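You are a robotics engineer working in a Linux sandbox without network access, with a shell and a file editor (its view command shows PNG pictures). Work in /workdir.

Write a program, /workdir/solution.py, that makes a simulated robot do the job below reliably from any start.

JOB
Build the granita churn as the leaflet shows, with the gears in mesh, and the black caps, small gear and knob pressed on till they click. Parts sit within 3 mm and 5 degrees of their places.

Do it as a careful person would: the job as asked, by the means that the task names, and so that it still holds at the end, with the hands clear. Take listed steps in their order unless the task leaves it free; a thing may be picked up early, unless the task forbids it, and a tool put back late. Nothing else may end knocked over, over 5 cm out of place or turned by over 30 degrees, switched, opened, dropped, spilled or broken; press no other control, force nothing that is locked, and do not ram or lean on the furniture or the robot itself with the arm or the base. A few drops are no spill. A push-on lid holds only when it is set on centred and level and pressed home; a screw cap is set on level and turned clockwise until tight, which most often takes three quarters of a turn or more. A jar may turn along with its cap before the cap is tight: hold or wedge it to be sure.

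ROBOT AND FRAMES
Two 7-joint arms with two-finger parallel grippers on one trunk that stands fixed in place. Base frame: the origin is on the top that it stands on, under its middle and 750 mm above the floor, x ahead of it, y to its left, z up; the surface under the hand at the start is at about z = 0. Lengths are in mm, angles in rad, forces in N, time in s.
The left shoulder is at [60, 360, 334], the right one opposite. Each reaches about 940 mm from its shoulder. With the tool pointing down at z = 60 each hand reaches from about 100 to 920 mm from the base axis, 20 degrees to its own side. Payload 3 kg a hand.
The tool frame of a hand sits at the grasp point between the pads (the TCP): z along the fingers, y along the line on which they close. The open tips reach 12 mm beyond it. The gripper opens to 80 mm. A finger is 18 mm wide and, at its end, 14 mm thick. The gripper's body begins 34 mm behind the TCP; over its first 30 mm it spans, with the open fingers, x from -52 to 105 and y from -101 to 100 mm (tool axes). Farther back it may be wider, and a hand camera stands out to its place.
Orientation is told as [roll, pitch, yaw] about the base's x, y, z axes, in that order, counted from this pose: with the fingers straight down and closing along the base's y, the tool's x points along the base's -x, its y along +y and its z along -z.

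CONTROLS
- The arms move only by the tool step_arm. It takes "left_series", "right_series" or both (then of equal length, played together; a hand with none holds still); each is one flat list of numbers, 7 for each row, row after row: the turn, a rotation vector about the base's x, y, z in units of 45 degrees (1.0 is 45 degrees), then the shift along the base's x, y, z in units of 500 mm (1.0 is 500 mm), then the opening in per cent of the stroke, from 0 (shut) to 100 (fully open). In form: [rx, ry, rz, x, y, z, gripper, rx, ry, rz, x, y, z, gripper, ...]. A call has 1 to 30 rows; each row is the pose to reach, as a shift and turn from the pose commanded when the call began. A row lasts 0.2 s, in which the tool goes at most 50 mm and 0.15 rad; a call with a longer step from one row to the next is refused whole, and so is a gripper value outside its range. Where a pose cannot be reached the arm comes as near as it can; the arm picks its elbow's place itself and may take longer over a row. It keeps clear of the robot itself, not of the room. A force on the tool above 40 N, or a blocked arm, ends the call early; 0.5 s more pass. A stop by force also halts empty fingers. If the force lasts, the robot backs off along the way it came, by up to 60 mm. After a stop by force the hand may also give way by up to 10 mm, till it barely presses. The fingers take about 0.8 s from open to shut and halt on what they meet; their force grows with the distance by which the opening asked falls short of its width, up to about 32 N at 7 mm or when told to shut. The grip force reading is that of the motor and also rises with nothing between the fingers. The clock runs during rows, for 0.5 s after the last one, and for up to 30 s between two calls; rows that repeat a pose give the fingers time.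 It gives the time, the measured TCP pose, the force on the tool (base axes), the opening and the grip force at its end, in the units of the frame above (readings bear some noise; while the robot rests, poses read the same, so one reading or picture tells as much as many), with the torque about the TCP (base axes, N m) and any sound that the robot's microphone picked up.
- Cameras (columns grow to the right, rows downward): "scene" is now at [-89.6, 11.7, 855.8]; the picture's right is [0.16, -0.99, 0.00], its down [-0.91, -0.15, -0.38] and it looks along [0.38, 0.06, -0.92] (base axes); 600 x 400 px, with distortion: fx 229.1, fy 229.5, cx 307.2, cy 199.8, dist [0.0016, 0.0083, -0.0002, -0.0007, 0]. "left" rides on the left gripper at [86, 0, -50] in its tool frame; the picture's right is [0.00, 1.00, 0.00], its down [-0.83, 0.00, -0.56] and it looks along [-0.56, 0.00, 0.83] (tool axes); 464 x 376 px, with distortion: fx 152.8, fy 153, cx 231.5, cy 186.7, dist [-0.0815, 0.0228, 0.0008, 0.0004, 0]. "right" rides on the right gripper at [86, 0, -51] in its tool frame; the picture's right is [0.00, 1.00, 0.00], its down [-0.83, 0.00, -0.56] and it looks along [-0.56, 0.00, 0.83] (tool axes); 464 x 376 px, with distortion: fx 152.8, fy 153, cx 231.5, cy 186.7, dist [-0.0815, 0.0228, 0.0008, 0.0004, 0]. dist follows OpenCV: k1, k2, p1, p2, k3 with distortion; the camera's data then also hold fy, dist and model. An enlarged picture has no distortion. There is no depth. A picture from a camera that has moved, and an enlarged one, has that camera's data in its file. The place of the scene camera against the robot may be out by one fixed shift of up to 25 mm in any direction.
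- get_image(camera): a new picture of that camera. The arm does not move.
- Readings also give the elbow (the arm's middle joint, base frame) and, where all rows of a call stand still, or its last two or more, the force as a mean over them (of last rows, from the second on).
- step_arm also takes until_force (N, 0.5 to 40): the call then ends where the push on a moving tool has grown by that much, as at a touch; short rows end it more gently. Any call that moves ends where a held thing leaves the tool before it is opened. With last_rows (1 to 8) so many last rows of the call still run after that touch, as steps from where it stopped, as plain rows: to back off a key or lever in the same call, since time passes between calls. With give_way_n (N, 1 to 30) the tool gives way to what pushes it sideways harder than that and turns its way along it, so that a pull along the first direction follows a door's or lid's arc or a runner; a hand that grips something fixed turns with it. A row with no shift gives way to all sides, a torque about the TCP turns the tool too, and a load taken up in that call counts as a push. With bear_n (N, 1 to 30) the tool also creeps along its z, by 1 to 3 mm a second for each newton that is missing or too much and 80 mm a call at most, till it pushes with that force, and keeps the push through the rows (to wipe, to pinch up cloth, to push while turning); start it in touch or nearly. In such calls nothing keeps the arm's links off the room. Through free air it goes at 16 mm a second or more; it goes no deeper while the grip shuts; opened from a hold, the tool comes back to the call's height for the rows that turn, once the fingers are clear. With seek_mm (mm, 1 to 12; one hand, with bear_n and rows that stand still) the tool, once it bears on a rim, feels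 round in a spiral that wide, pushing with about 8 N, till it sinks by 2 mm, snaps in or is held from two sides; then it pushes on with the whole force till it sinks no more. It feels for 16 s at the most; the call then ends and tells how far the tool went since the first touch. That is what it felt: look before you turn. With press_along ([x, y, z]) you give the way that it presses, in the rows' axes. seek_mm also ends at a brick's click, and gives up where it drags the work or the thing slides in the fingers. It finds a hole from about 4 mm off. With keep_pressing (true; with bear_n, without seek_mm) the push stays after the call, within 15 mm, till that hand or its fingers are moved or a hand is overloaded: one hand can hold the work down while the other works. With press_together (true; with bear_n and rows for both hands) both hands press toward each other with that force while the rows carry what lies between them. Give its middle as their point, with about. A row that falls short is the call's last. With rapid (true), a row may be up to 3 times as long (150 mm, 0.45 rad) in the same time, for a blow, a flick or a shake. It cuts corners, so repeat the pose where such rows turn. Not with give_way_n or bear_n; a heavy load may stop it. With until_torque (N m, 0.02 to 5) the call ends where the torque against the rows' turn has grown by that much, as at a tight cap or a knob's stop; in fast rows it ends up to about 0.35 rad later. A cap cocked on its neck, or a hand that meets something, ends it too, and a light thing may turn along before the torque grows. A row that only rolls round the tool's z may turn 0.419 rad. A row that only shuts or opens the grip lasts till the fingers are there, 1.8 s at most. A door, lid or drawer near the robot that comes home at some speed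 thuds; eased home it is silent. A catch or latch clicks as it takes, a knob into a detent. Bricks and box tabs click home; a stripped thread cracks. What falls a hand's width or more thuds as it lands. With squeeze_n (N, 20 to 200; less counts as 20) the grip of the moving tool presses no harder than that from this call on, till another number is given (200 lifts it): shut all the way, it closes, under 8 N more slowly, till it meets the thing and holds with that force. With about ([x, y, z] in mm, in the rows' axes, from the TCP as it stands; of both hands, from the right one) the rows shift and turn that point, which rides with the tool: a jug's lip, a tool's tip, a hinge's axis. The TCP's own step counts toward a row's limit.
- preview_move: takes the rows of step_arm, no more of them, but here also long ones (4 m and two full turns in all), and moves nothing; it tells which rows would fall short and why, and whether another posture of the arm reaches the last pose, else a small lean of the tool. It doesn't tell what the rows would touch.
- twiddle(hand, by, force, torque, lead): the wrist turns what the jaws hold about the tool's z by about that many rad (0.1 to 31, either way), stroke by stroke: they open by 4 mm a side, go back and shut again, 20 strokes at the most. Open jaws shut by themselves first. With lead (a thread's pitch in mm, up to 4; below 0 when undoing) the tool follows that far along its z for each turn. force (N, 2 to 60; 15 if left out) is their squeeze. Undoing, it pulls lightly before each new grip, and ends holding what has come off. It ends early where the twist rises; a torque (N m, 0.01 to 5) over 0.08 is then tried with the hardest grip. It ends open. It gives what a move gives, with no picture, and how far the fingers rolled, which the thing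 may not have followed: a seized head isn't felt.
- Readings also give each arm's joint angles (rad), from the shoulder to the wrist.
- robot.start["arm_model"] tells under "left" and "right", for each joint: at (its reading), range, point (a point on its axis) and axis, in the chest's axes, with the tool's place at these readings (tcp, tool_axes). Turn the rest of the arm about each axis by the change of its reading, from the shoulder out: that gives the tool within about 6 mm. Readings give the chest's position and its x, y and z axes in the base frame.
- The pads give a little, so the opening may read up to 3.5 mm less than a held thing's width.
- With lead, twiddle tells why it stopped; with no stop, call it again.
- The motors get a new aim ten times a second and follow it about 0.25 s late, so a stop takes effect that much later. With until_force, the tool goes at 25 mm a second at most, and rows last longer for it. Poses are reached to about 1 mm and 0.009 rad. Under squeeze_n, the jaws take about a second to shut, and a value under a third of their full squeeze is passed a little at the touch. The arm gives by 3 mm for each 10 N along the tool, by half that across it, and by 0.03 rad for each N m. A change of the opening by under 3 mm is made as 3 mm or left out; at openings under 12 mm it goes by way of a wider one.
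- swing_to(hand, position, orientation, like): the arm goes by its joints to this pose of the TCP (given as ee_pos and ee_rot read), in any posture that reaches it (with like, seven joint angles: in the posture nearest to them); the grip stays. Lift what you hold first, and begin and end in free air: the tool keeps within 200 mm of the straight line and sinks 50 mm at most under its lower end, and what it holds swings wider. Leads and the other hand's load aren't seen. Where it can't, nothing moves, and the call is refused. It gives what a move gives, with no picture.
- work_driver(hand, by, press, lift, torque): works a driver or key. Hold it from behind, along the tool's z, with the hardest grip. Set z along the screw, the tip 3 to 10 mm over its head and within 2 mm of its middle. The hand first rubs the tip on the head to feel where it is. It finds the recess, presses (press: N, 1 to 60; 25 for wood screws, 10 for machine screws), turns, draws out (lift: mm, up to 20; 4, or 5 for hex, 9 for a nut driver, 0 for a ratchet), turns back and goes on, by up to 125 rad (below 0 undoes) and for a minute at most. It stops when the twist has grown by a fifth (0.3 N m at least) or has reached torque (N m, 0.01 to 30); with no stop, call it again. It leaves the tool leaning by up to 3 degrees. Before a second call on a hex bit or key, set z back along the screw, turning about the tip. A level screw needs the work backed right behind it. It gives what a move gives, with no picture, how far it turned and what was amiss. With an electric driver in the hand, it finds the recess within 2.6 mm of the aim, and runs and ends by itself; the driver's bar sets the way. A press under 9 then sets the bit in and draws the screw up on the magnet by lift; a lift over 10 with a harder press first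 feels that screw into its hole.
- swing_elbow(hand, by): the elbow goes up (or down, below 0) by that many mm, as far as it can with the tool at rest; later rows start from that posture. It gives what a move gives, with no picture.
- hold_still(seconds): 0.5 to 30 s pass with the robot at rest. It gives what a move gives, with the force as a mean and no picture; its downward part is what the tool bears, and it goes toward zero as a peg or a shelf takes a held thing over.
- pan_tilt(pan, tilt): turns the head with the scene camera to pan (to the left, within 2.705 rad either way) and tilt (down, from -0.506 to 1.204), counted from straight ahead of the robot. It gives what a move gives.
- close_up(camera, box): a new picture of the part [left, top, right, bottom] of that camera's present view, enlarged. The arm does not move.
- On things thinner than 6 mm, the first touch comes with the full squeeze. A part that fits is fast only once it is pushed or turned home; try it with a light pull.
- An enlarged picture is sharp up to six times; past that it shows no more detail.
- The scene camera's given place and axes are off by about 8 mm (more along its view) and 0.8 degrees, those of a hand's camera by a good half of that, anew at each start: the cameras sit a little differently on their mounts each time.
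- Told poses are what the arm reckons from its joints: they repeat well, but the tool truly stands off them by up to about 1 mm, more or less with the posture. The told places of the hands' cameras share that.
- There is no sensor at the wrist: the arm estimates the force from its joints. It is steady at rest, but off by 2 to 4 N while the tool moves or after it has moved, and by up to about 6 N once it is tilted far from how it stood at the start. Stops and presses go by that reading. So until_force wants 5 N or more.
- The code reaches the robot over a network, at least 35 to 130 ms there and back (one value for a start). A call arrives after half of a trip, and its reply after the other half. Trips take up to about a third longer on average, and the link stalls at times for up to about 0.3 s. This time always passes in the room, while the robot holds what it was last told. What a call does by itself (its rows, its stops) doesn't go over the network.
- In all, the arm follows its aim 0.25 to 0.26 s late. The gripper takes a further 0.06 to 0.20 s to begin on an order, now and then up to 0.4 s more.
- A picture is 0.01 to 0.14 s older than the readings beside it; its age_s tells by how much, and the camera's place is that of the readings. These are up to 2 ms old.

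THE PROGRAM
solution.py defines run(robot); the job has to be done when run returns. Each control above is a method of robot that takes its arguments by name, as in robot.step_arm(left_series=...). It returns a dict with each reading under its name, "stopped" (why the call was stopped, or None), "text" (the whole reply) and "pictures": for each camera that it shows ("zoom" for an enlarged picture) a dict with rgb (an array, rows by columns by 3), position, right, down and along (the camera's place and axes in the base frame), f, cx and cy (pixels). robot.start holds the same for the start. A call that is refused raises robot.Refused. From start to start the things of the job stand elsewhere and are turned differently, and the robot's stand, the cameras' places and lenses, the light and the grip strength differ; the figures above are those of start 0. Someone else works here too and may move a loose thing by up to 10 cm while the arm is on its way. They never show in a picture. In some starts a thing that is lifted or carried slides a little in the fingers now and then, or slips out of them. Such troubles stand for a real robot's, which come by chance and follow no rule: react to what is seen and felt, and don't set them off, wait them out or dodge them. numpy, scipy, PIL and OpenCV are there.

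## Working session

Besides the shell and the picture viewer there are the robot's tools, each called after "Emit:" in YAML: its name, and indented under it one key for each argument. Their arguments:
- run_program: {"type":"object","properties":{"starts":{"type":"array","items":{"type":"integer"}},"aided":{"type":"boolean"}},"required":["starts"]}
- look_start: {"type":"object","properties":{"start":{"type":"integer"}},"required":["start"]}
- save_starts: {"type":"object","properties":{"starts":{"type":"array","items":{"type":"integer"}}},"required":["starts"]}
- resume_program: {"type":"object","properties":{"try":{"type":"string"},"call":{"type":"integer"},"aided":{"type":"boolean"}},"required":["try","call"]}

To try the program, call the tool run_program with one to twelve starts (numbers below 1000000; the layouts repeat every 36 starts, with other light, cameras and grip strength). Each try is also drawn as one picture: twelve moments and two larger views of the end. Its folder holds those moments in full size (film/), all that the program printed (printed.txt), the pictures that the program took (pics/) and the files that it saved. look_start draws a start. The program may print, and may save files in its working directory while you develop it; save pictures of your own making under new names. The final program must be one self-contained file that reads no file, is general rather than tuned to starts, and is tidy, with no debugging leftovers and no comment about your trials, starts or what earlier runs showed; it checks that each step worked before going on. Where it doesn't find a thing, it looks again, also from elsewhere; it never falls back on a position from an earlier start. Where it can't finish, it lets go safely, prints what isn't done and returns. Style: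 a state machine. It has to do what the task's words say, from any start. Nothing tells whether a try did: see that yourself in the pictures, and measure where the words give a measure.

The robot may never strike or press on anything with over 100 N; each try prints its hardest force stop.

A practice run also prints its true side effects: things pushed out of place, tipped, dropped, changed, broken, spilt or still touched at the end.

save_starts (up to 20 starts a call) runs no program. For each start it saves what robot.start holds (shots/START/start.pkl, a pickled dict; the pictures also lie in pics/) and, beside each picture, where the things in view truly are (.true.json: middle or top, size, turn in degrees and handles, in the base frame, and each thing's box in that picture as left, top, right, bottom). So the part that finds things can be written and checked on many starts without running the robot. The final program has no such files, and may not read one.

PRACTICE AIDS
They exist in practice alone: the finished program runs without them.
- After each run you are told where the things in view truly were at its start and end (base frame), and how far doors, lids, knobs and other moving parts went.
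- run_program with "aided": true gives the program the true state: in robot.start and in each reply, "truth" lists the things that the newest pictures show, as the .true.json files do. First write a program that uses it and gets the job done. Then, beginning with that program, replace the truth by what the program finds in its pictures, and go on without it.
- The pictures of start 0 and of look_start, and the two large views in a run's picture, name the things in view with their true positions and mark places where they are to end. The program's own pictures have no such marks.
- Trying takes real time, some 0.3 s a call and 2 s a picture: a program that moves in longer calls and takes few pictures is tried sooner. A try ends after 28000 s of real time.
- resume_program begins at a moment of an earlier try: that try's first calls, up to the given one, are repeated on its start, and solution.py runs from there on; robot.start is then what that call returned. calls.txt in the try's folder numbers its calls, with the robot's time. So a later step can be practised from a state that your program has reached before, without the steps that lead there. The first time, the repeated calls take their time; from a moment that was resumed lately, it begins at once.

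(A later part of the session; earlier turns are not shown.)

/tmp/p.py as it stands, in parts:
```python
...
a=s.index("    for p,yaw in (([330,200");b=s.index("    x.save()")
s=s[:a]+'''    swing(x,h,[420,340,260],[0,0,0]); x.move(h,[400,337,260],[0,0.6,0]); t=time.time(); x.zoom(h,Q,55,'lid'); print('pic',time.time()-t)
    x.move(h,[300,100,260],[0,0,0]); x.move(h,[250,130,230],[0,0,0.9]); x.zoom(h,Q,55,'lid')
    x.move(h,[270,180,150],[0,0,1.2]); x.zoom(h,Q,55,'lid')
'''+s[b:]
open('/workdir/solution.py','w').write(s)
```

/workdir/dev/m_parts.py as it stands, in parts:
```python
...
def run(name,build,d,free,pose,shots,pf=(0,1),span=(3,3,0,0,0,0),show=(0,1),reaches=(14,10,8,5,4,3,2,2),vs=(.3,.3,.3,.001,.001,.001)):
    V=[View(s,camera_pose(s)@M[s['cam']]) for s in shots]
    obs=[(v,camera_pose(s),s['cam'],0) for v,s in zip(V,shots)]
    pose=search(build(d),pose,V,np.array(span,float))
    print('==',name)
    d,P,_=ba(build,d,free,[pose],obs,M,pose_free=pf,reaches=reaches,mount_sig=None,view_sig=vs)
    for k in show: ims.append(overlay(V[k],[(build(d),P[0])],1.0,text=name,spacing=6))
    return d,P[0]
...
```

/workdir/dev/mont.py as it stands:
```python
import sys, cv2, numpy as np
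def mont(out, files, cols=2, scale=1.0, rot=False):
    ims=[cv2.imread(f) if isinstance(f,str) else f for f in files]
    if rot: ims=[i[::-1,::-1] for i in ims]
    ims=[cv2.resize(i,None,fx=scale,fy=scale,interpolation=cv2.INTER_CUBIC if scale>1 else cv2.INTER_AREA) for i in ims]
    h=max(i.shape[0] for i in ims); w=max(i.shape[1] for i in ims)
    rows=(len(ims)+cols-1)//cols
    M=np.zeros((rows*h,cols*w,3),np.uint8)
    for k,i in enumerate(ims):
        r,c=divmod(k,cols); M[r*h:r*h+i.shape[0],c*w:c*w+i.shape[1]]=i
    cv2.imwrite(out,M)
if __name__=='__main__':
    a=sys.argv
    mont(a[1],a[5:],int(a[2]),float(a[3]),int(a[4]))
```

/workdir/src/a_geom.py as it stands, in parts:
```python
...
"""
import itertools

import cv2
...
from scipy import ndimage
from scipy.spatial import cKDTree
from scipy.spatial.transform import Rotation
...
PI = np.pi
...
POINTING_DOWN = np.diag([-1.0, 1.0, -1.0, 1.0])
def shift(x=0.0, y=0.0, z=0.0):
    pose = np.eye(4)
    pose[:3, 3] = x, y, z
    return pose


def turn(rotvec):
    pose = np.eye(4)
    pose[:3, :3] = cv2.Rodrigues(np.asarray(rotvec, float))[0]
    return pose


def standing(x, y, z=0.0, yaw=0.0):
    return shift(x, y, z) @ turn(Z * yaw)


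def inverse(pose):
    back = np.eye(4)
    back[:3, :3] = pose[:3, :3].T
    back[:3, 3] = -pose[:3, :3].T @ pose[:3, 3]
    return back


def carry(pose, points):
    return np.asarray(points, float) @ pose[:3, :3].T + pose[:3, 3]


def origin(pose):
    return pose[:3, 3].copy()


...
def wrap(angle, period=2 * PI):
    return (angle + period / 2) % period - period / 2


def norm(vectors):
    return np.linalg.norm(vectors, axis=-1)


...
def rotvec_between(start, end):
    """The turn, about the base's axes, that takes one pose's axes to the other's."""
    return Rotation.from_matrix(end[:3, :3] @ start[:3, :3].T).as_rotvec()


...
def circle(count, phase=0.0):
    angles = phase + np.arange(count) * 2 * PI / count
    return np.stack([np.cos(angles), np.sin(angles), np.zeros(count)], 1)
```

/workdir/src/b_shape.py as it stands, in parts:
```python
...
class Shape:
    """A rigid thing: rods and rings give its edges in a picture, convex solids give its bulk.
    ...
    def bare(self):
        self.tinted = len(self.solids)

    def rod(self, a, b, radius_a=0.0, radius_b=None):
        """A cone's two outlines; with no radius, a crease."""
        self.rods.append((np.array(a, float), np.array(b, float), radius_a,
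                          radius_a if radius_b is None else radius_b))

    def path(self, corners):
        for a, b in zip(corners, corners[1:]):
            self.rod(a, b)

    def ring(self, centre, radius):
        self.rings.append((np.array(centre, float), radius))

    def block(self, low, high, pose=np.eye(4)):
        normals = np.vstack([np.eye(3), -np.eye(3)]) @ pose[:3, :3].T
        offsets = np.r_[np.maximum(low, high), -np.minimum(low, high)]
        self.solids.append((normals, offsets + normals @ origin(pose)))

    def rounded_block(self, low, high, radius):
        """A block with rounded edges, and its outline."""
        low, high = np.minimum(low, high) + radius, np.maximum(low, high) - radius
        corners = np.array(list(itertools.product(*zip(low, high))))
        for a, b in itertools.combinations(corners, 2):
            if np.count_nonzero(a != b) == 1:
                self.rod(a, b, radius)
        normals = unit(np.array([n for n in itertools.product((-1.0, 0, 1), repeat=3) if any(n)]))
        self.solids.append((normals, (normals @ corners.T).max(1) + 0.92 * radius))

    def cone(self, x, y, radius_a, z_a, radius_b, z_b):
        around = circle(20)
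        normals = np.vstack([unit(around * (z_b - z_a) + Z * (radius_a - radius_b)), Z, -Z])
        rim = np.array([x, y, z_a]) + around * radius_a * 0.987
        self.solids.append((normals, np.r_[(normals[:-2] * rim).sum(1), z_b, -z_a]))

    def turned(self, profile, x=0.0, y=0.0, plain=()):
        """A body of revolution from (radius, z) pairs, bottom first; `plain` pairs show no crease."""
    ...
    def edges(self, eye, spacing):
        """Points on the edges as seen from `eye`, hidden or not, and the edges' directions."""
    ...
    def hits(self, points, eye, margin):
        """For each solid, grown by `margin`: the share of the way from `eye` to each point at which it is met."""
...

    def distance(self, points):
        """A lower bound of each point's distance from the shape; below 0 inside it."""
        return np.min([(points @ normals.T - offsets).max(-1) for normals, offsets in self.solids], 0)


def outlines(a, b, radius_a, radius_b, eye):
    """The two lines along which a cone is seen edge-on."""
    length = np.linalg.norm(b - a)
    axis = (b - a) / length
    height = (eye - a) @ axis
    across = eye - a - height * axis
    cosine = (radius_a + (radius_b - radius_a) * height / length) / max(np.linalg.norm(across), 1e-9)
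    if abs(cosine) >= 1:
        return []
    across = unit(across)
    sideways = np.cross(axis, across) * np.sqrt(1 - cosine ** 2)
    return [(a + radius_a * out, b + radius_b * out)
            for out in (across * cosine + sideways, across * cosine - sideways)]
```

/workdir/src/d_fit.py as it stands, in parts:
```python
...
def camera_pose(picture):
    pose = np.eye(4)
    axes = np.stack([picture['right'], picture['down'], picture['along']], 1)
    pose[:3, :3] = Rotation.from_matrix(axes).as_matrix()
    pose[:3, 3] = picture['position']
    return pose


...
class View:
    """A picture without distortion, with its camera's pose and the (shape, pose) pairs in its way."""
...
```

View /tmp/a.png

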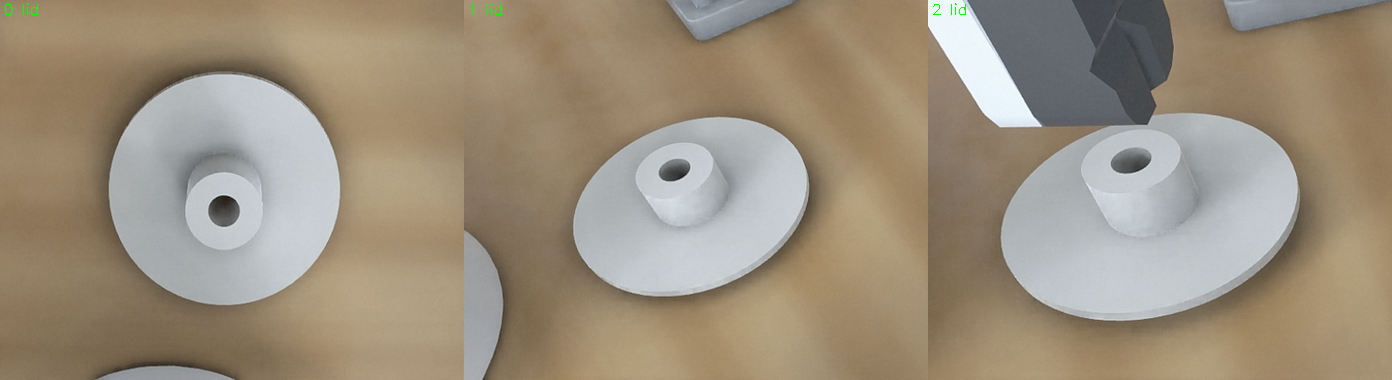

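```bash
cd /workdir; ls src dev runs
cd dev; cat > m3.py <<'EOF'
from m_parts import *
S6=pickle.load(open('/workdir/runs/006_start0/shots.pkl','rb'))
def lid(d):
    s=Shape();s.turned([(d['R'],d['z0']),(d['R'],d['z1']),(d['r'],d['z1']),(d['r'],d['z2'])]);s.ring((0,0,d['z2']),d['b']);return s
d=dict(R=43,z0=7,z1=10,r=13,z2=27.6,b=5.5);run('lid',lid,d,list(d),standing(204,337),S6,show=(0,1,2),reaches=(10,8,6,5,4,3,2,2))
mont('/tmp/a.png',ims,3)
EOF
python3 m3.py
```

```text
dev:
__pycache__
k0.py
lay.py
lib.py
m2.py
m_parts.py
m_stand.py
mont.py
mounts0.pkl
show.py
t_fk.py
x0.py

runs:
003_start0
004_start0
005_start0
006_start0

src:
a_geom.py
b_shape.py
d_fit.py
== lid
dims {'R': (44.06, 0.04), 'z0': (7.84, 0.19), 'z1': (11.15, 0.18), 'r': (14.04, 0.04), 'z2': (27.88, 0.17), 'b': (5.64, 0.07)}
support [0.93, 0.9, 0.9] mad 0.158
pose [203.86 336.86   0.  ] [0. 0. 0.]
view rms [0.08 0.11 0.07] [0.029 0.022 0.004]
```

```bash
cd /workdir
python3 - <<'EOF'
s=open('src/a_geom.py').read()
s=s.replace("import itertools\n","import functools\nimport itertools\n").replace("from scipy.spatial import cKDTree","from scipy.optimize import least_squares\nfrom scipy.spatial import ConvexHull, cKDTree")
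open('src/a_geom.py','w').write(s)
s=open('src/b_shape.py').read()
s=s.replace('''    def rounded_block(''','''    def hull(self, corners):
        planes = np.unique(ConvexHull(corners).equations.round(5), axis=0)
        self.solids.append((planes[:, :3], -planes[:, 3]))

    def rounded_block(''')
s=s.replace('''    def distance(self, points):''','''    @functools.cached_property
    def skin(self):
        """Points all over the shape's surface, a few millimetres apart."""
        eyes = 1e4 * np.vstack([np.eye(3), -np.eye(3)]) + 1.0
        outline = np.vstack([self.edges(eye, 3.0)[0] for eye in eyes[:2]])
        low, high = outline.min(0), outline.max(0)
        points = [outline]
        for axis, eye in zip(itertools.cycle(range(3)), eyes):
            spans = [[low[i]] if i == axis else np.arange(low[i] + 1, high[i], 5.0) for i in range(3)]
            grid = np.stack(np.meshgrid(*spans), -1).reshape(-1, 3)
            share = self.hits(grid, eye, 0.0).min(0)
            met = np.isfinite(share)
            points.append(eye + (grid[met] - eye) * share[met, None])
        return thinned(np.vstack(points), 3.0)

    def distance(self, points):''')
s=s.replace('''def outlines(''','''def thinned(points, cell):
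    return points[np.unique(np.round(points / cell).astype(int), axis=0, return_index=True)[1]]


def outlines(''')
open('src/b_shape.py','w').write(s)
EOF
cat > src/c_parts.py <<'EOF'

# ---------------------------------------------------------------- the kit and the hand
# Each part's frame has its origin in the middle of its foot, with z up as it is built in.

TEAL, BLUE, BLACK = (0, -1, -0.2), (0, -0.5, -1), (-1, 0, 0)
YELLOW, ORANGE, RED = (0.3, 0, 1), (0, 1, 0.3), (0, 1, 0)
QUARTERS = [turn(Z * k * PI / 2) for k in range(4)]

POST_X, AXLE_X, CRANK_RADIUS = 85.0, 36.9, 15.8
FLOOR_Z, SLOT_Y, BRIDGE_Z, BRIDGE_THICKNESS, GEAR_THICKNESS = 6.0, 56.2, 140.5, 9.0, 12.0
CRANK_TO_TOOTH = np.radians(1.8)


def stand_shape():
    """The posts lie along x; the yellow badge faces -y."""
    shape = Shape(TEAL)
    for pose in QUARTERS:
        for rim in ([(74, -68, 85), (74, 68, 85)], [(66.9, -67, 85), (66.9, 67, 85)]):
            shape.path(carry(pose, rim))
        shape.rod(*carry(pose, [(70, 70, 2), (70, 70, 83)]), 4.0)
        shape.block((66.9, -72, 0), (74, 72, 85), pose)
    shape.block((-67, -67, 0), (67, 67, FLOOR_Z))
    for side in (1, -1):
        shape.rounded_block((side * 72, -11.7, 46), (side * 95.3, 11.7, 83.4), 2.0)
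    shape.bare()
    for pose in QUARTERS:
        shape.block((34, 34, 0), (66.9, 66.9, 84), pose)
    for side in (1, -1):
        shape.turned([(6.5, 84), (6.5, BRIDGE_Z), (4, BRIDGE_Z), (4, 161), (2.8, 163)], side * POST_X, plain=(0, 3))
    return shape


def pack_shape():
    shape = Shape(BLUE)
    shape.rounded_block((-33.05, -10.05, 0), (33.05, 10.05, 94.1), 3.0)
    return shape


def can_shape():
    shape = Shape()
    for z, radius in ((0, 42), (105, 42), (105, 39.9)):
        shape.ring((0, 0, z), radius)
    shape.rod((0, 0, 0), (0, 0, 105), 42)
    shape.cone(0, 0, 42, 0, 42, 3)
    for angle in np.arange(18) * PI / 9:
        shape.block((39.9, -7.2, 0), (41.3, 7.2, 105), turn(Z * angle))
    return shape


def paddle_shape():
    shape = Shape()
    shape.turned([(5, 77.7), (5, 134.6), (4, 134.6), (4, 147.2), (2.8, 149)], plain=(0, 3))
    shape.cone(0, 0, 5, 0, 5, 77.7)
    for pose in QUARTERS:
        shape.block((0, -1.5, 0), (37.3, 1.5, 77.7), pose)
        for y in (1.5, -1.5):
            shape.path(carry(pose, [(6, y, 77.7), (37.3, y, 77.7), (37.3, y, 4)]))
            shape.path(carry(pose, [(6, y, 0), (34, y, 0)]))
    return shape


def lid_shape():
    shape = Shape()
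    shape.turned([(44, 7), (44, 10.3), (14, 10.3), (14, 27)])
    shape.ring((0, 0, 27), 5.6)
    shape.ring((0, 0, 0), 37)
    shape.cone(0, 0, 37, 0, 39.3, 7)
    return shape


def bridge_shape():
    """The axle of the large gear stands on +x."""
    shape, top = Shape(TEAL), BRIDGE_THICKNESS
    shape.rounded_block((-99.2, -15.05, 0), (99.2, 15.05, top - 0.2), 0.0)
    shape.bare()
    for x, radius in ((0, 5.8), (POST_X, 4.5), (-POST_X, 4.5)):
        shape.ring((x, 0, top - 0.2), radius)
    shape.turned([(8.05, top - 0.2), (8.05, top + 0.9), (4, top + 0.9), (4, 23.5), (2.8, 25.3)], AXLE_X, plain=(0, 3))
    return shape


def cap_shape():
    shape = Shape(BLACK)
    shape.turned([(10, 0), (10, 16), (8, 18)])
    return shape


def add_teeth(shape, count, root, tip, half, phase=0.0):
    for angle in phase + np.arange(count) * 2 * PI / count:
        pose, top = turn(Z * angle), GEAR_THICKNESS - 0.9
        shape.path(carry(pose, [(tip, 0, 0.9), (tip, 0, top)]))
        for side in (1, -1):
            shape.path(carry(pose, [(root + 0.5, side * half, top), (tip, side * 0.3, top)]))
        flank = [(root - 1, half), (root + 0.5, half), (tip, 0.3)]
        shape.hull(carry(pose, [(x, side * y, z) for x, y in flank for side in (1, -1) for z in (0.9, top)]))


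def small_gear_shape():
    """A tooth points along x."""
    shape = Shape(ORANGE)
    shape.turned([(9.65, 0), (9.65, GEAR_THICKNESS)], plain=(0, 1))
    shape.turned([(8.5, GEAR_THICKNESS), (8.5, 20.5), (7, 22)], plain=(0,))
    add_teeth(shape, 12, 9.65, 13.7, 1.4)
    return shape


def large_gear_shape():
    """The crank pin stands on +x."""
    shape = Shape(YELLOW)
    shape.turned([(21.65, 0), (21.65, GEAR_THICKNESS)], plain=(0,))
    shape.ring((0, 0, GEAR_THICKNESS), 4.4)
    add_teeth(shape, 24, 21.65, 25.7, 1.1, CRANK_TO_TOOTH)
    shape.bare()
    shape.turned([(3, GEAR_THICKNESS), (3, 24), (2, 25.6)], CRANK_RADIUS, plain=(1,))
    return shape


def knob_shape():
    """The bore is in the narrow end, at the origin."""
    shape = Shape(RED)
    shape.turned([(8.5, 0), (8.4, 14.5), (9.5, 28.5), (6.2, 33)], plain=(1, 2))
    return shape


@functools.cache
def hand_shape(gap):
    """The gripper with its camera, in the tool's frame."""
    shape = Shape()
    for side in (1, -1):
        for sections in ([(9, 0, 14.5, 11.7), (9.5, 0, 17, -7)],
                         [(9.5, 8, 17, -7), (10.5, 10, 26, -25), (10.5, 10, 26.5, -36)]):
            shape.hull([(x, side * (gap / 2 + y), z) for half, inner, outer, z in sections
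                        for x in (half, -half) for y in (inner, outer)])
    body = [(14, 92, -34.5), (19, 101, -50), (20, 104, -101), (32, 35, -101)]
    shape.hull([(a * x, b * y, z) for x, y, z in body for a in (1, -1) for b in (1, -1)])
    shape.block((-52, -17, -88), (-20, 17, -44))
    for half, section in ((16, [(92, -47), (109, -72), (90, -86), (73, -61)]),
                          (12, [(25, -102), (25, -88), (82, -66), (85, -80)])):
        shape.hull([(x, y, z) for x, z in section for y in (half, -half)])
    shape.cone(0, 0, 48, -240, 46, -101)
    return shape


@functools.cache
def hand_corners(gap):
    """The points of the gripper that can come nearest to the bench."""
    corners = [(x, side * (gap / 2 + y), 11.7) for x in (9, -9) for y in (0, 14.5) for side in (1, -1)]
    corners += [(x, y, z) for x, half, z in ((14, 92, -34.5), (-14, 92, -34.5), (19, 101, -50), (-19, 101, -50),
                                             (-52, 17, -44), (-52, 17, -88), (92, 16, -47), (109, 16, -72))
                for y in (half, -half)]
    return np.vstack([corners, circle(12) * 47 - Z * 101])

EOF
cat > src/e_arm.py <<'EOF'

# ---------------------------------------------------------------- the arms' geometry

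UPPER_ARM, FOREARM, WRIST = np.array([82.5, 0, 316]), np.array([-82.5, 0, 384]), np.array([-88.0, 0, 207])
MAST_BALLS = np.array([(0, 0, 20, 60)] + [(-0.1 * z, 0, z, 55) for z in range(60, 1000, 60)], float)
# Balls (x, y, z, radius) around each link of the right arm, in that link's frame.
LINK_BALLS = [np.array(balls, float) for balls in (
    [(0, 0, 110, 62), (0, 0, 190, 62), (30, 0, 265, 62), (82.5, 50, 316, 62), (82.5, -50, 316, 62)],
    [(-70, 0, 60, 62), (-82.5, 0, 130, 60), (-82.5, 0, 195, 58)],
    [(0, 55, -130, 45), (0, 75, -65, 42), (0, 60, 0, 60)],
    [(0, 0, 0, 56), (-88, 0, -35, 50), (-88, 0, 20, 50), (-88, 0, 75, 48)],
    [(0, y, -68, 40) for y in (-70, -25, 25, 70)] + [(90, 0, -68, 26), (-40, 0, -65, 28),
                                                     (0, 45, -12, 26), (0, -45, -12, 26), (0, 0, -10, 24)])]
UPPER_BALLS, HAND_BALLS = len(LINK_BALLS[0]), len(LINK_BALLS[-1])


def about_z(angles):
    cos, sin, zero = np.cos(angles), np.sin(angles), np.zeros_like(angles)
    return np.stack([cos, -sin, zero, sin, cos, zero, zero, zero, zero + 1], -1).reshape(zero.shape + (3, 3))


def about_y(angles):
    cos, sin, zero = np.cos(angles), np.sin(angles), np.zeros_like(angles)
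    return np.stack([cos, zero, sin, zero, zero + 1, zero, -sin, zero, cos], -1).reshape(zero.shape + (3, 3))


def ball_gaps(balls, others):
    """The least gap between each set of `balls` and the `others`."""
    apart = norm(balls[..., None, :3] - others[:, :3]) - balls[..., None, 3] - others[:, 3]
    return apart.min((-2, -1))


class Arm:
    """Kinematics of one arm; the left one is the mirror image of the right."""

    def __init__(self, model, chest):
        self.side = np.sign(model['axis'][0][2])
        self.signs = np.where(np.arange(7) % 2, 1.0, self.side)
        self.shoulder = np.add(model['point'][0], chest)
        self.limits = np.array(model['range'])
        x, y, top = self.shoulder
        self.column = np.array([(x, y, z, 66) for z in np.arange(40, top - 30, 50)]
                               + [(x, y, top, 90), (x - 80, y, 45, 85)])

    def links(self, joints):
        """The (origin, axes) of the upper arm, elbow, forearm, wrist and tool."""
        q = np.moveaxis(np.asarray(joints, float) * self.signs, -1, 0)
        upper = about_z(q[0]) @ about_y(q[1]) @ about_z(q[2])
        lower = upper @ about_y(q[3])
        fore = lower @ about_z(q[4])
        hand = fore @ about_y(q[5])
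        elbow = self.shoulder + upper @ UPPER_ARM
        wrist = elbow + lower @ FOREARM
        return [(self.shoulder + 0 * elbow, upper), (elbow, lower), (wrist, fore), (wrist, hand),
                (wrist + hand @ WRIST, hand @ about_z(q[6]))]

    def tool(self, joints):
        pose = np.eye(4)
        pose[:3, 3], pose[:3, :3] = self.links(joints)[-1]
        return pose

    def balls(self, joints, load=np.zeros((0, 4))):
        """Balls around the moving links, and around the `load` (tool frame), for each posture."""
        sets = []
        mirrored = [balls * (1, self.side, 1, 1) for balls in LINK_BALLS]
        for (place, axes), balls in zip(self.links(joints), mirrored[:-1] + [np.vstack([load, mirrored[-1]])]):
            centres = place[..., None, :] + balls[:, :3] @ np.swapaxes(axes, -1, -2)
            sets.append(np.concatenate([centres, np.broadcast_to(balls[:, 3:], centres.shape[:-1] + (1,))], -1))
        return np.concatenate(sets, -2)

    def postures(self, pose, count=90):
        """All ways to reach a pose: four branches for each of `count` last-joint angles; NaN where none."""
        last = np.linspace(*self.limits[6], count + 2)[1:-1] * self.side
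        hand = pose[:3, :3] @ about_z(-last)
        wrist = origin(pose) - self.shoulder - hand @ WRIST
        in_hand = np.einsum('nji,nj->ni', hand, wrist)
        a, b = norm(UPPER_ARM), norm(FOREARM)
        branches = []
        with np.errstate(invalid='ignore'):
            bend = (np.arccos(((wrist ** 2).sum(1) - a * a - b * b) / (2 * a * b))
                    + np.arctan2(UPPER_ARM[0], UPPER_ARM[2]) - np.arctan2(FOREARM[0], FOREARM[2]))
            in_lower = about_y(-bend) @ UPPER_ARM + FOREARM
            spread = np.arccos(in_lower[:, 2] / np.hypot(in_hand[:, 0], in_hand[:, 2]))
            for flip in (1, -1):
                nod = wrap(flip * spread - np.arctan2(in_hand[:, 0], in_hand[:, 2]) - 1.3) + 1.3
                in_fore = np.einsum('nij,nj->ni', about_y(nod), in_hand)
                twist = wrap(np.arctan2(0 * bend, in_lower[:, 0]) - np.arctan2(in_fore[:, 1], in_fore[:, 0]))
                upper = hand @ about_y(-nod) @ about_z(-twist) @ about_y(-bend)
                for lean in (1, -1):
                    branches.append(np.stack([np.arctan2(lean * upper[:, 1, 2], lean * upper[:, 0, 2]),
                                              lean * np.arccos(np.clip(upper[:, 2, 2], -1, 1)),
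                                              np.arctan2(lean * upper[:, 2, 1], -lean * upper[:, 2, 0]),
                                              bend, twist, nod, last], 1))
        return np.vstack(branches) * self.signs

    def slack(self, joints):
        """How far each joint is from its stops; a stretched elbow counts as at a stop."""
        low = np.where(np.arange(7) == 3, 0.62, self.limits[:, 0])
        return np.minimum(joints - low, self.limits[:, 1] - joints)


class Room:
    """What an arm has to keep clear of: points on things, the bench, the wall and the rest of the robot."""

    def __init__(self, points, wall, robot_balls):
        self.points = np.vstack([points, [(0, 0, -1e4)]])
        self.tree, self.wall, self.robot_balls = cKDTree(self.points), wall, robot_balls

    def around_hand(self, pose, gap):
        """The room left around the gripper; the fingertips may come close to the bench."""
        corners = carry(pose, hand_corners(gap))
        room = min(30.0, corners[:8, 2].min() + 12, corners[8:, 2].min(), self.wall - corners[:, 0].max())
        if corners[:8, 2].min() < 1:
            return -1.0
        near = self.tree.query_ball_point(carry(pose, Z * -55), 150)
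        if near and room > 0:
            local = carry(inverse(pose), self.points[near])
            local = local[(np.abs(local[:, 0] - 28) < 110) & (local[:, 2] < 42)]
            room = min(room, hand_shape(gap).distance(local).min(initial=30.0))
        return room

    def around_arm(self, arm, joints, load=np.zeros((0, 4)), with_hand=True):
        """The room left around the arm in each posture."""
        balls = arm.balls(joints, load)
        tested = balls if with_hand else balls[..., :-HAND_BALLS - len(load), :]
        things = self.tree.query(tested[..., :3], distance_upper_bound=200)[0]
        room = np.minimum(np.minimum(things, tested[..., 2]), self.wall - tested[..., 0]) - tested[..., 3]
        return np.min([room.min(-1), ball_gaps(balls, self.robot_balls),
                       ball_gaps(balls[..., UPPER_BALLS + 1:, :], arm.column) + 8], 0)

    def best_posture(self, arm, poses):
        """The cost of the best way to pass through `poses`, and its posture at the first; None if there is none."""
        joints = np.stack([arm.postures(pose) for pose in poses], 1)
        with np.errstate(invalid='ignore'):
            joints = joints[(arm.slack(joints) > 0.03).all((1, 2))]
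        smooth = np.abs(np.diff(joints[..., 3:], axis=1)).max((1, 2), initial=0) < 0.8
        joints = joints[smooth]
        cost = (joints ** 2 @ (0.04, 0, 0.4, 0, 0.15, 0, 0)).mean(1)
        cost += 6 * np.maximum(0.25 - arm.slack(joints), 0).sum(2).max(1)
        order = cost.argsort()[:40]
        if not len(order):
            return None
        room = self.around_arm(arm, joints[order], with_hand=False).min(1)
        cost = np.where(room > 12, cost[order] + np.maximum(60 - room, 0) / 25, np.inf)
        return (cost.min(), joints[order[cost.argmin()], 0]) if np.isfinite(cost.min()) else None

    def routes(self, arm, start, goal, load):
        """Yields clear ways between two postures as lists of postures, the shorter ones first."""
        ends = self.around_arm(arm, np.array([start, goal]), load)

        def clear(way):
            joints = np.vstack([np.linspace(a, b, 2 + int(np.abs(b - a).max() / 0.04)) for a, b in zip(way, way[1:])])
            needed = np.min([np.full(len(joints), 30.0)] + [room - 4 + 40 * np.abs(joints - end)[:, :6].max(1)
                                                            for end, room in zip((start, goal), ends)], 0)
            return (self.around_arm(arm, joints, load) > needed).all()

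        def lifted(joints, amount):
            change = amount * np.array([0, -0.5, 0, 0, 0, 0.5, 0]) + (amount > 0.6) * np.array([0, 0, 0, -0.3, 0, 0.3, 0])
            return np.clip(joints + change, arm.limits[:, 0] + 0.1, arm.limits[:, 1] - 0.1)

        ways = [[start, goal]]
        for amount in (0.3, 0.6, 1.0):
            ways.append([start, lifted((start + goal) / 2, amount), goal])
            ways.append([start, lifted(start, amount), lifted(goal, amount), goal])
        for first, lean, bend in itertools.product(np.arange(-1.6, 1.7, 0.4), (-0.5, 0.0), (1.7, 2.2)):
            via = np.array([first, lean, 0, bend, 0, PI - lean - bend, (start[6] + goal[6]) / 2])
            ways += [[start, via, goal], [start, lifted(start, 0.5), via, lifted(goal, 0.5), goal]]
        ways.sort(key=lambda way: norm(np.diff(way, axis=0)[:, :6]).sum())
        return (way[1:] for way in ways if clear(way))

EOF
cat > src/f_hand.py <<'EOF'

# ---------------------------------------------------------------- driving the hands

class Trouble(Exception):
    """A step did not go as planned; the state machine decides what to do about it."""


class Hand:
    """One arm with its gripper and camera."""

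    STROKE = 80.0

    def __init__(self, robot, name):
        self.robot, self.name, self.reading = robot, name, robot.start
        self.arm = Arm(robot.start['arm_model'][name], robot.start['chest position'])
        self.lens = robot.start['pictures'][name]
        self.mounts = [inverse(self.pose) @ camera_pose(self.lens)]
        self.correction = np.eye(4)
        self.opening = self.STROKE
        self.load = np.zeros((0, 4))
        self.heard = ''

    @property
    def pose(self):
        pose = shift(*self.reading[self.name + '_ee_pos'])
        pose[:3, :3] = Rotation.from_euler('xyz', self.reading[self.name + '_ee_rot']).as_matrix()
        return pose @ POINTING_DOWN

    @property
    def joints(self):
        return np.array(self.reading[self.name + '_joint angles'])

    @property
    def gap(self):
        return self.reading[self.name + '_finger_gap']

    @property
    def force(self):
        return np.array(self.reading[self.name + '_force'])

    @property
    def mount(self):
        """Where the camera is told to sit on the tool, averaged over the readings."""
        mount = shift(*np.median([origin(pose) for pose in self.mounts], 0))
        mount[:3, :3] = Rotation.from_matrix([pose[:3, :3] for pose in self.mounts]).mean().as_matrix()
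        return mount

    def note(self, reading):
        self.reading = reading
        self.heard += ' '.join(line for line in reading['text'].lower().splitlines() if 'sound' in line)
        return reading

    def rows(self, steps, **options):
        """Plays steps (shift, turn) from the commanded pose; tells whether all of them were played."""
        series = [float(value) for step in steps for value in
                  (*np.divide(step[3:], PI / 4), *np.divide(step[:3], 500), 100 * self.opening / self.STROKE)]
        reading = self.note(self.robot.step_arm(**{self.name + '_series': series}, **options))
        if any('out of reach' in key for key in reading):
            raise Trouble(f'the {self.name} arm fell short of its pose')
        return not reading['stopped']

    def slide(self, way, turning=(0, 0, 0), pace=30.0, **options):
        """Moves the tool by `way` in a straight line, `pace` mm to a row."""
        count = int(np.clip(np.ceil(max(norm(way) / pace, norm(turning) / 0.11)), 1, 30))
        return self.rows(np.outer(np.arange(1, count + 1) / count, np.r_[way, turning]), **options)

    def move(self, pose, start=None, **options):
        start = self.pose if start is None else start
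        return self.slide(origin(pose) - origin(start), rotvec_between(start, pose), **options)

    def grip(self, opening, **options):
        self.opening = float(np.clip(opening, 0, self.STROKE))
        self.rows(np.zeros((1, 6)), **options)

    def wait(self, seconds=0.5):
        self.note(self.robot.hold_still(seconds=seconds))

    def travel(self, goal, room):
        """Goes by the joints to a posture, on a way that is clear of the room."""
        for _ in range(3):
            start = self.joints
            for way in itertools.islice(room.routes(self.arm, start, goal, self.load), 4):
                try:
                    for begin, end in zip([start] + way, way):
                        count = int(np.ceil(np.abs(end - begin)[:6].max() / 1.0 + 1e-6))
                        for joints in np.linspace(begin, end, count + 1)[1:]:
                            self.swing(joints)
                    return
                except self.robot.Refused:
                    if np.abs(self.joints - start).max() > 0.05:
                        break
            else:
                break
        raise Trouble(f'the {self.name} arm found no clear way')

    def swing(self, joints):
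        pose = self.arm.tool(joints)
        angles = Rotation.from_matrix((pose @ POINTING_DOWN)[:3, :3]).as_euler('xyz')
        reading = self.note(self.robot.swing_to(hand=self.name, position=origin(pose).tolist(),
                                                orientation=angles.tolist(), like=joints.tolist()))
        if reading['stopped']:
            raise Trouble(f'the {self.name} arm was stopped on its way: {reading["stopped"]}')

    def view(self, picture):
        told = camera_pose(picture)
        self.mounts = self.mounts[-40:] + [inverse(self.pose) @ told]
        tool = told @ inverse(self.mount)
        view = View(picture, told @ self.correction, [(hand_shape(round(self.gap)), tool)])
        view.hand, view.told, view.tool = self, told, tool
        return view

    def look(self, box):
        box = [int(round(value)) for value in box]
        return self.view(self.robot.close_up(camera=self.name, box=box)['pictures']['zoom'])

    def look_at(self, points, margin):
        """An enlarged picture that takes in the points and `margin` mm around them."""
        lens = self.lens
        local = carry(inverse(self.pose @ self.mount @ self.correction), np.atleast_2d(points))
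        depth = np.maximum(local[:, 2:], 30)
        flat = np.clip(local[:, :2] / depth, -1.6, 1.6)
        square = (flat ** 2).sum(1, keepdims=True)
        bulge = 1 + lens['dist'][0] * square + lens['dist'][1] * square ** 2
        pixels = (lens['cx'], lens['cy']) + lens['f'] * flat * bulge
        extra = lens['f'] * margin / depth * np.sqrt(1 + square)
        size = np.array(lens['rgb'].shape[1::-1])
        low, high = (pixels - extra).min(0), (pixels + extra).max(0)
        half = size / 2 * np.clip(((high - low) / size).max(), 1 / 6, 1)
        middle = np.clip((low + high) / 2, half, size - half)
        return self.look(np.r_[middle - half, middle + half])


def tool_at(x, y, z, heading=0.0, lean=0.0):
    """A tool pose; the camera looks along `heading`, and a positive `lean` lifts the camera's side."""
    return standing(x, y, z, heading) @ turn(Y * lean) @ POINTING_DOWN

EOF
cat > solution.py <<'EOF'
import sys,time; sys.path.insert(0,'/workdir/dev')
from lib import *
def run(robot):
    H={n:Hand(robot,n) for n in('left','right')};shots=[]
    def room(h):
        o=H['left' if h.name=='right' else 'right']
        return Room(np.zeros((0,3)),700,np.vstack([MAST_BALLS,o.arm.column,o.arm.balls(o.joints)]))
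    def go(h,pose):
        r=room(h);b=r.best_posture(h.arm,[pose])
        if b is None: print('no posture',h.name,origin(pose));return False
        try: h.travel(b[1],r)
        except Trouble as e: print(e,origin(pose));return False
        return True
    def park(h): go(h,tool_at(200,-h.arm.side*820,450,-h.arm.side*1.2))
    def keep(tag,h,pic): shots.append(dict(pic,tag=tag,cam=h.name,state={k:v for k,v in h.reading.items() if k not in('pictures','text','arm_model')}))
    truth={}
    def note(r):
        for t in r.get('truth',[]): truth[(t['name'],tuple(t['centre']))]=t
    note(robot.start)
    for name,ys in (('right',range(-880,1,110)),('left',range(110,661,110))):
        h=H[name]
        if name=='right': park(H['left'])
        for y in ys:
            for x in ((240,270,300) if y//110%2==0 else (420,)):
                if go(h,tool_at(x,y,400)):
                    r=robot.close_up(camera=name,box=[100,0,364,214]);keep('survey',h,r['pictures']['zoom']);note(r)
                    r=robot.get_image(camera=name);keep('wide',h,r['pictures'][name]);note(r);break
        park(h)
    r=robot.get_image(camera='scene');keep('scene',h,r['pictures']['scene']);note(r)
    r=robot.close_up(camera='scene',box=[150,80,450,280]);keep('scene',h,r['pictures']['zoom']);note(r)
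    print('clock',h.reading['clock'])
    pickle.dump(shots,open('shots.pkl','wb'));pickle.dump(list(truth.values()),open('truth.pkl','wb'))
    st=[t for t in truth.values() if t['name']=='churn stand'][0];P=np.array(st['centre'])
    for name in('right','left'):
        h=H[name];az=np.arctan2(*(P-h.arm.shoulder)[1::-1])
        for turn_,z,back,lean in ((-1.4,250,-10,0),(0,270,60,-0.35),(0,290,-140,0.35),(1.2,250,-10,0),(2.7,250,-10,0)):
            yaw=az+h.arm.side*turn_
            if go(h,tool_at(P[0]-back*np.cos(yaw),P[1]-back*np.sin(yaw),z,yaw,lean)):
                v=h.look_at(P+[[85,0,0],[-85,0,0],[0,85,0],[0,-85,0],[0,0,80]],25)
                shots.append(dict(rgb=v.rgb,f=v.f,cx=v.centre[0],cy=v.centre[1],position=origin(v.told),right=v.told[:3,0],down=v.told[:3,1],along=v.told[:3,2],tag='stand',cam=name,state={k:v for k,v in h.reading.items() if k not in('pictures','text','arm_model')}))
        park(h)
    pickle.dump(shots,open('shots.pkl','wb'))
EOF
cd dev; python3 -c "
from lib import *
import time
st=pickle.load(open('../shots/0/start.pkl','rb'))
for n in ('left','right'):
    a=Arm(st['arm_model'][n],st['chest position']);print(origin(a.tool(st[n+'_joint angles'])),st[n+'_ee_pos'])
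    r=Room(np.zeros((0,3)),700,MAST_BALLS);t=time.time();b=r.best_posture(a,[tool_at(300,0,z,0.3,0.2) for z in (10,100,200)]);print(b,time.time()-t,origin(a.tool(b[1])))
for f in (stand_shape,pack_shape,can_shape,paddle_shape,lid_shape,bridge_shape,cap_shape,small_gear_shape,large_gear_shape,knob_shape):
    t=time.time();s=f();print(f.__name__,len(s.skin),s.skin.min(0).round(),s.skin.max(0).round(),round(time.time()-t,2))
print(tool_at(0,0,0,0,0.5)[:3,0])
"
```

```text
[537.37884577 125.21672955 349.08682493] [537.4, 124.7, 348.7]
(np.float64(0.6546121301611095), array([ 0.29449112,  0.53255994,  0.52803656,  2.5127018 , -0.31882873,
        0.26852757,  1.38494571])) 0.006220579147338867 [ 3.00000000e+02 -2.84217094e-14  1.00000000e+01]
[ 414.7009588  -375.6525761   379.33310822] [414.7, -376.2, 379.3]
(np.float64(0.5676249830761463), array([ 0.48617743,  0.49432671,  0.39912914,  2.46058431, -0.20727628,
        0.39939804,  0.75586   ])) 0.004385232925415039 [ 3.00000000e+02 -1.98951966e-13  1.00000000e+01]
stand_shape 5312 [-95. -74.   0.] [ 95.  74. 163.] 0.02
pack_shape 1339 [-33. -10.   0.] [33. 10. 94.] 0.0
can_shape 1842 [-42. -42.   0.] [ 42.  42. 105.] 0.01
paddle_shape 864 [-37. -37.   0.] [ 37.  37. 149.] 0.0
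lid_shape 874 [-44. -44.   0.] [44. 44. 27.] 0.0
bridge_shape 845 [-99. -15.   0.] [99. 15. 25.] 0.0
cap_shape 111 [-10. -10.   0.] [10. 10. 18.] 0.0
small_gear_shape 186 [-14. -14.   0.] [14. 14. 22.] 0.01
large_gear_shape 355 [-26. -26.   0.] [26. 26. 26.] 0.01
knob_shape 152 [-9. -9.  0.] [ 9.  9. 33.] 0.0
[-0.87758256  0.          0.47942554]
```

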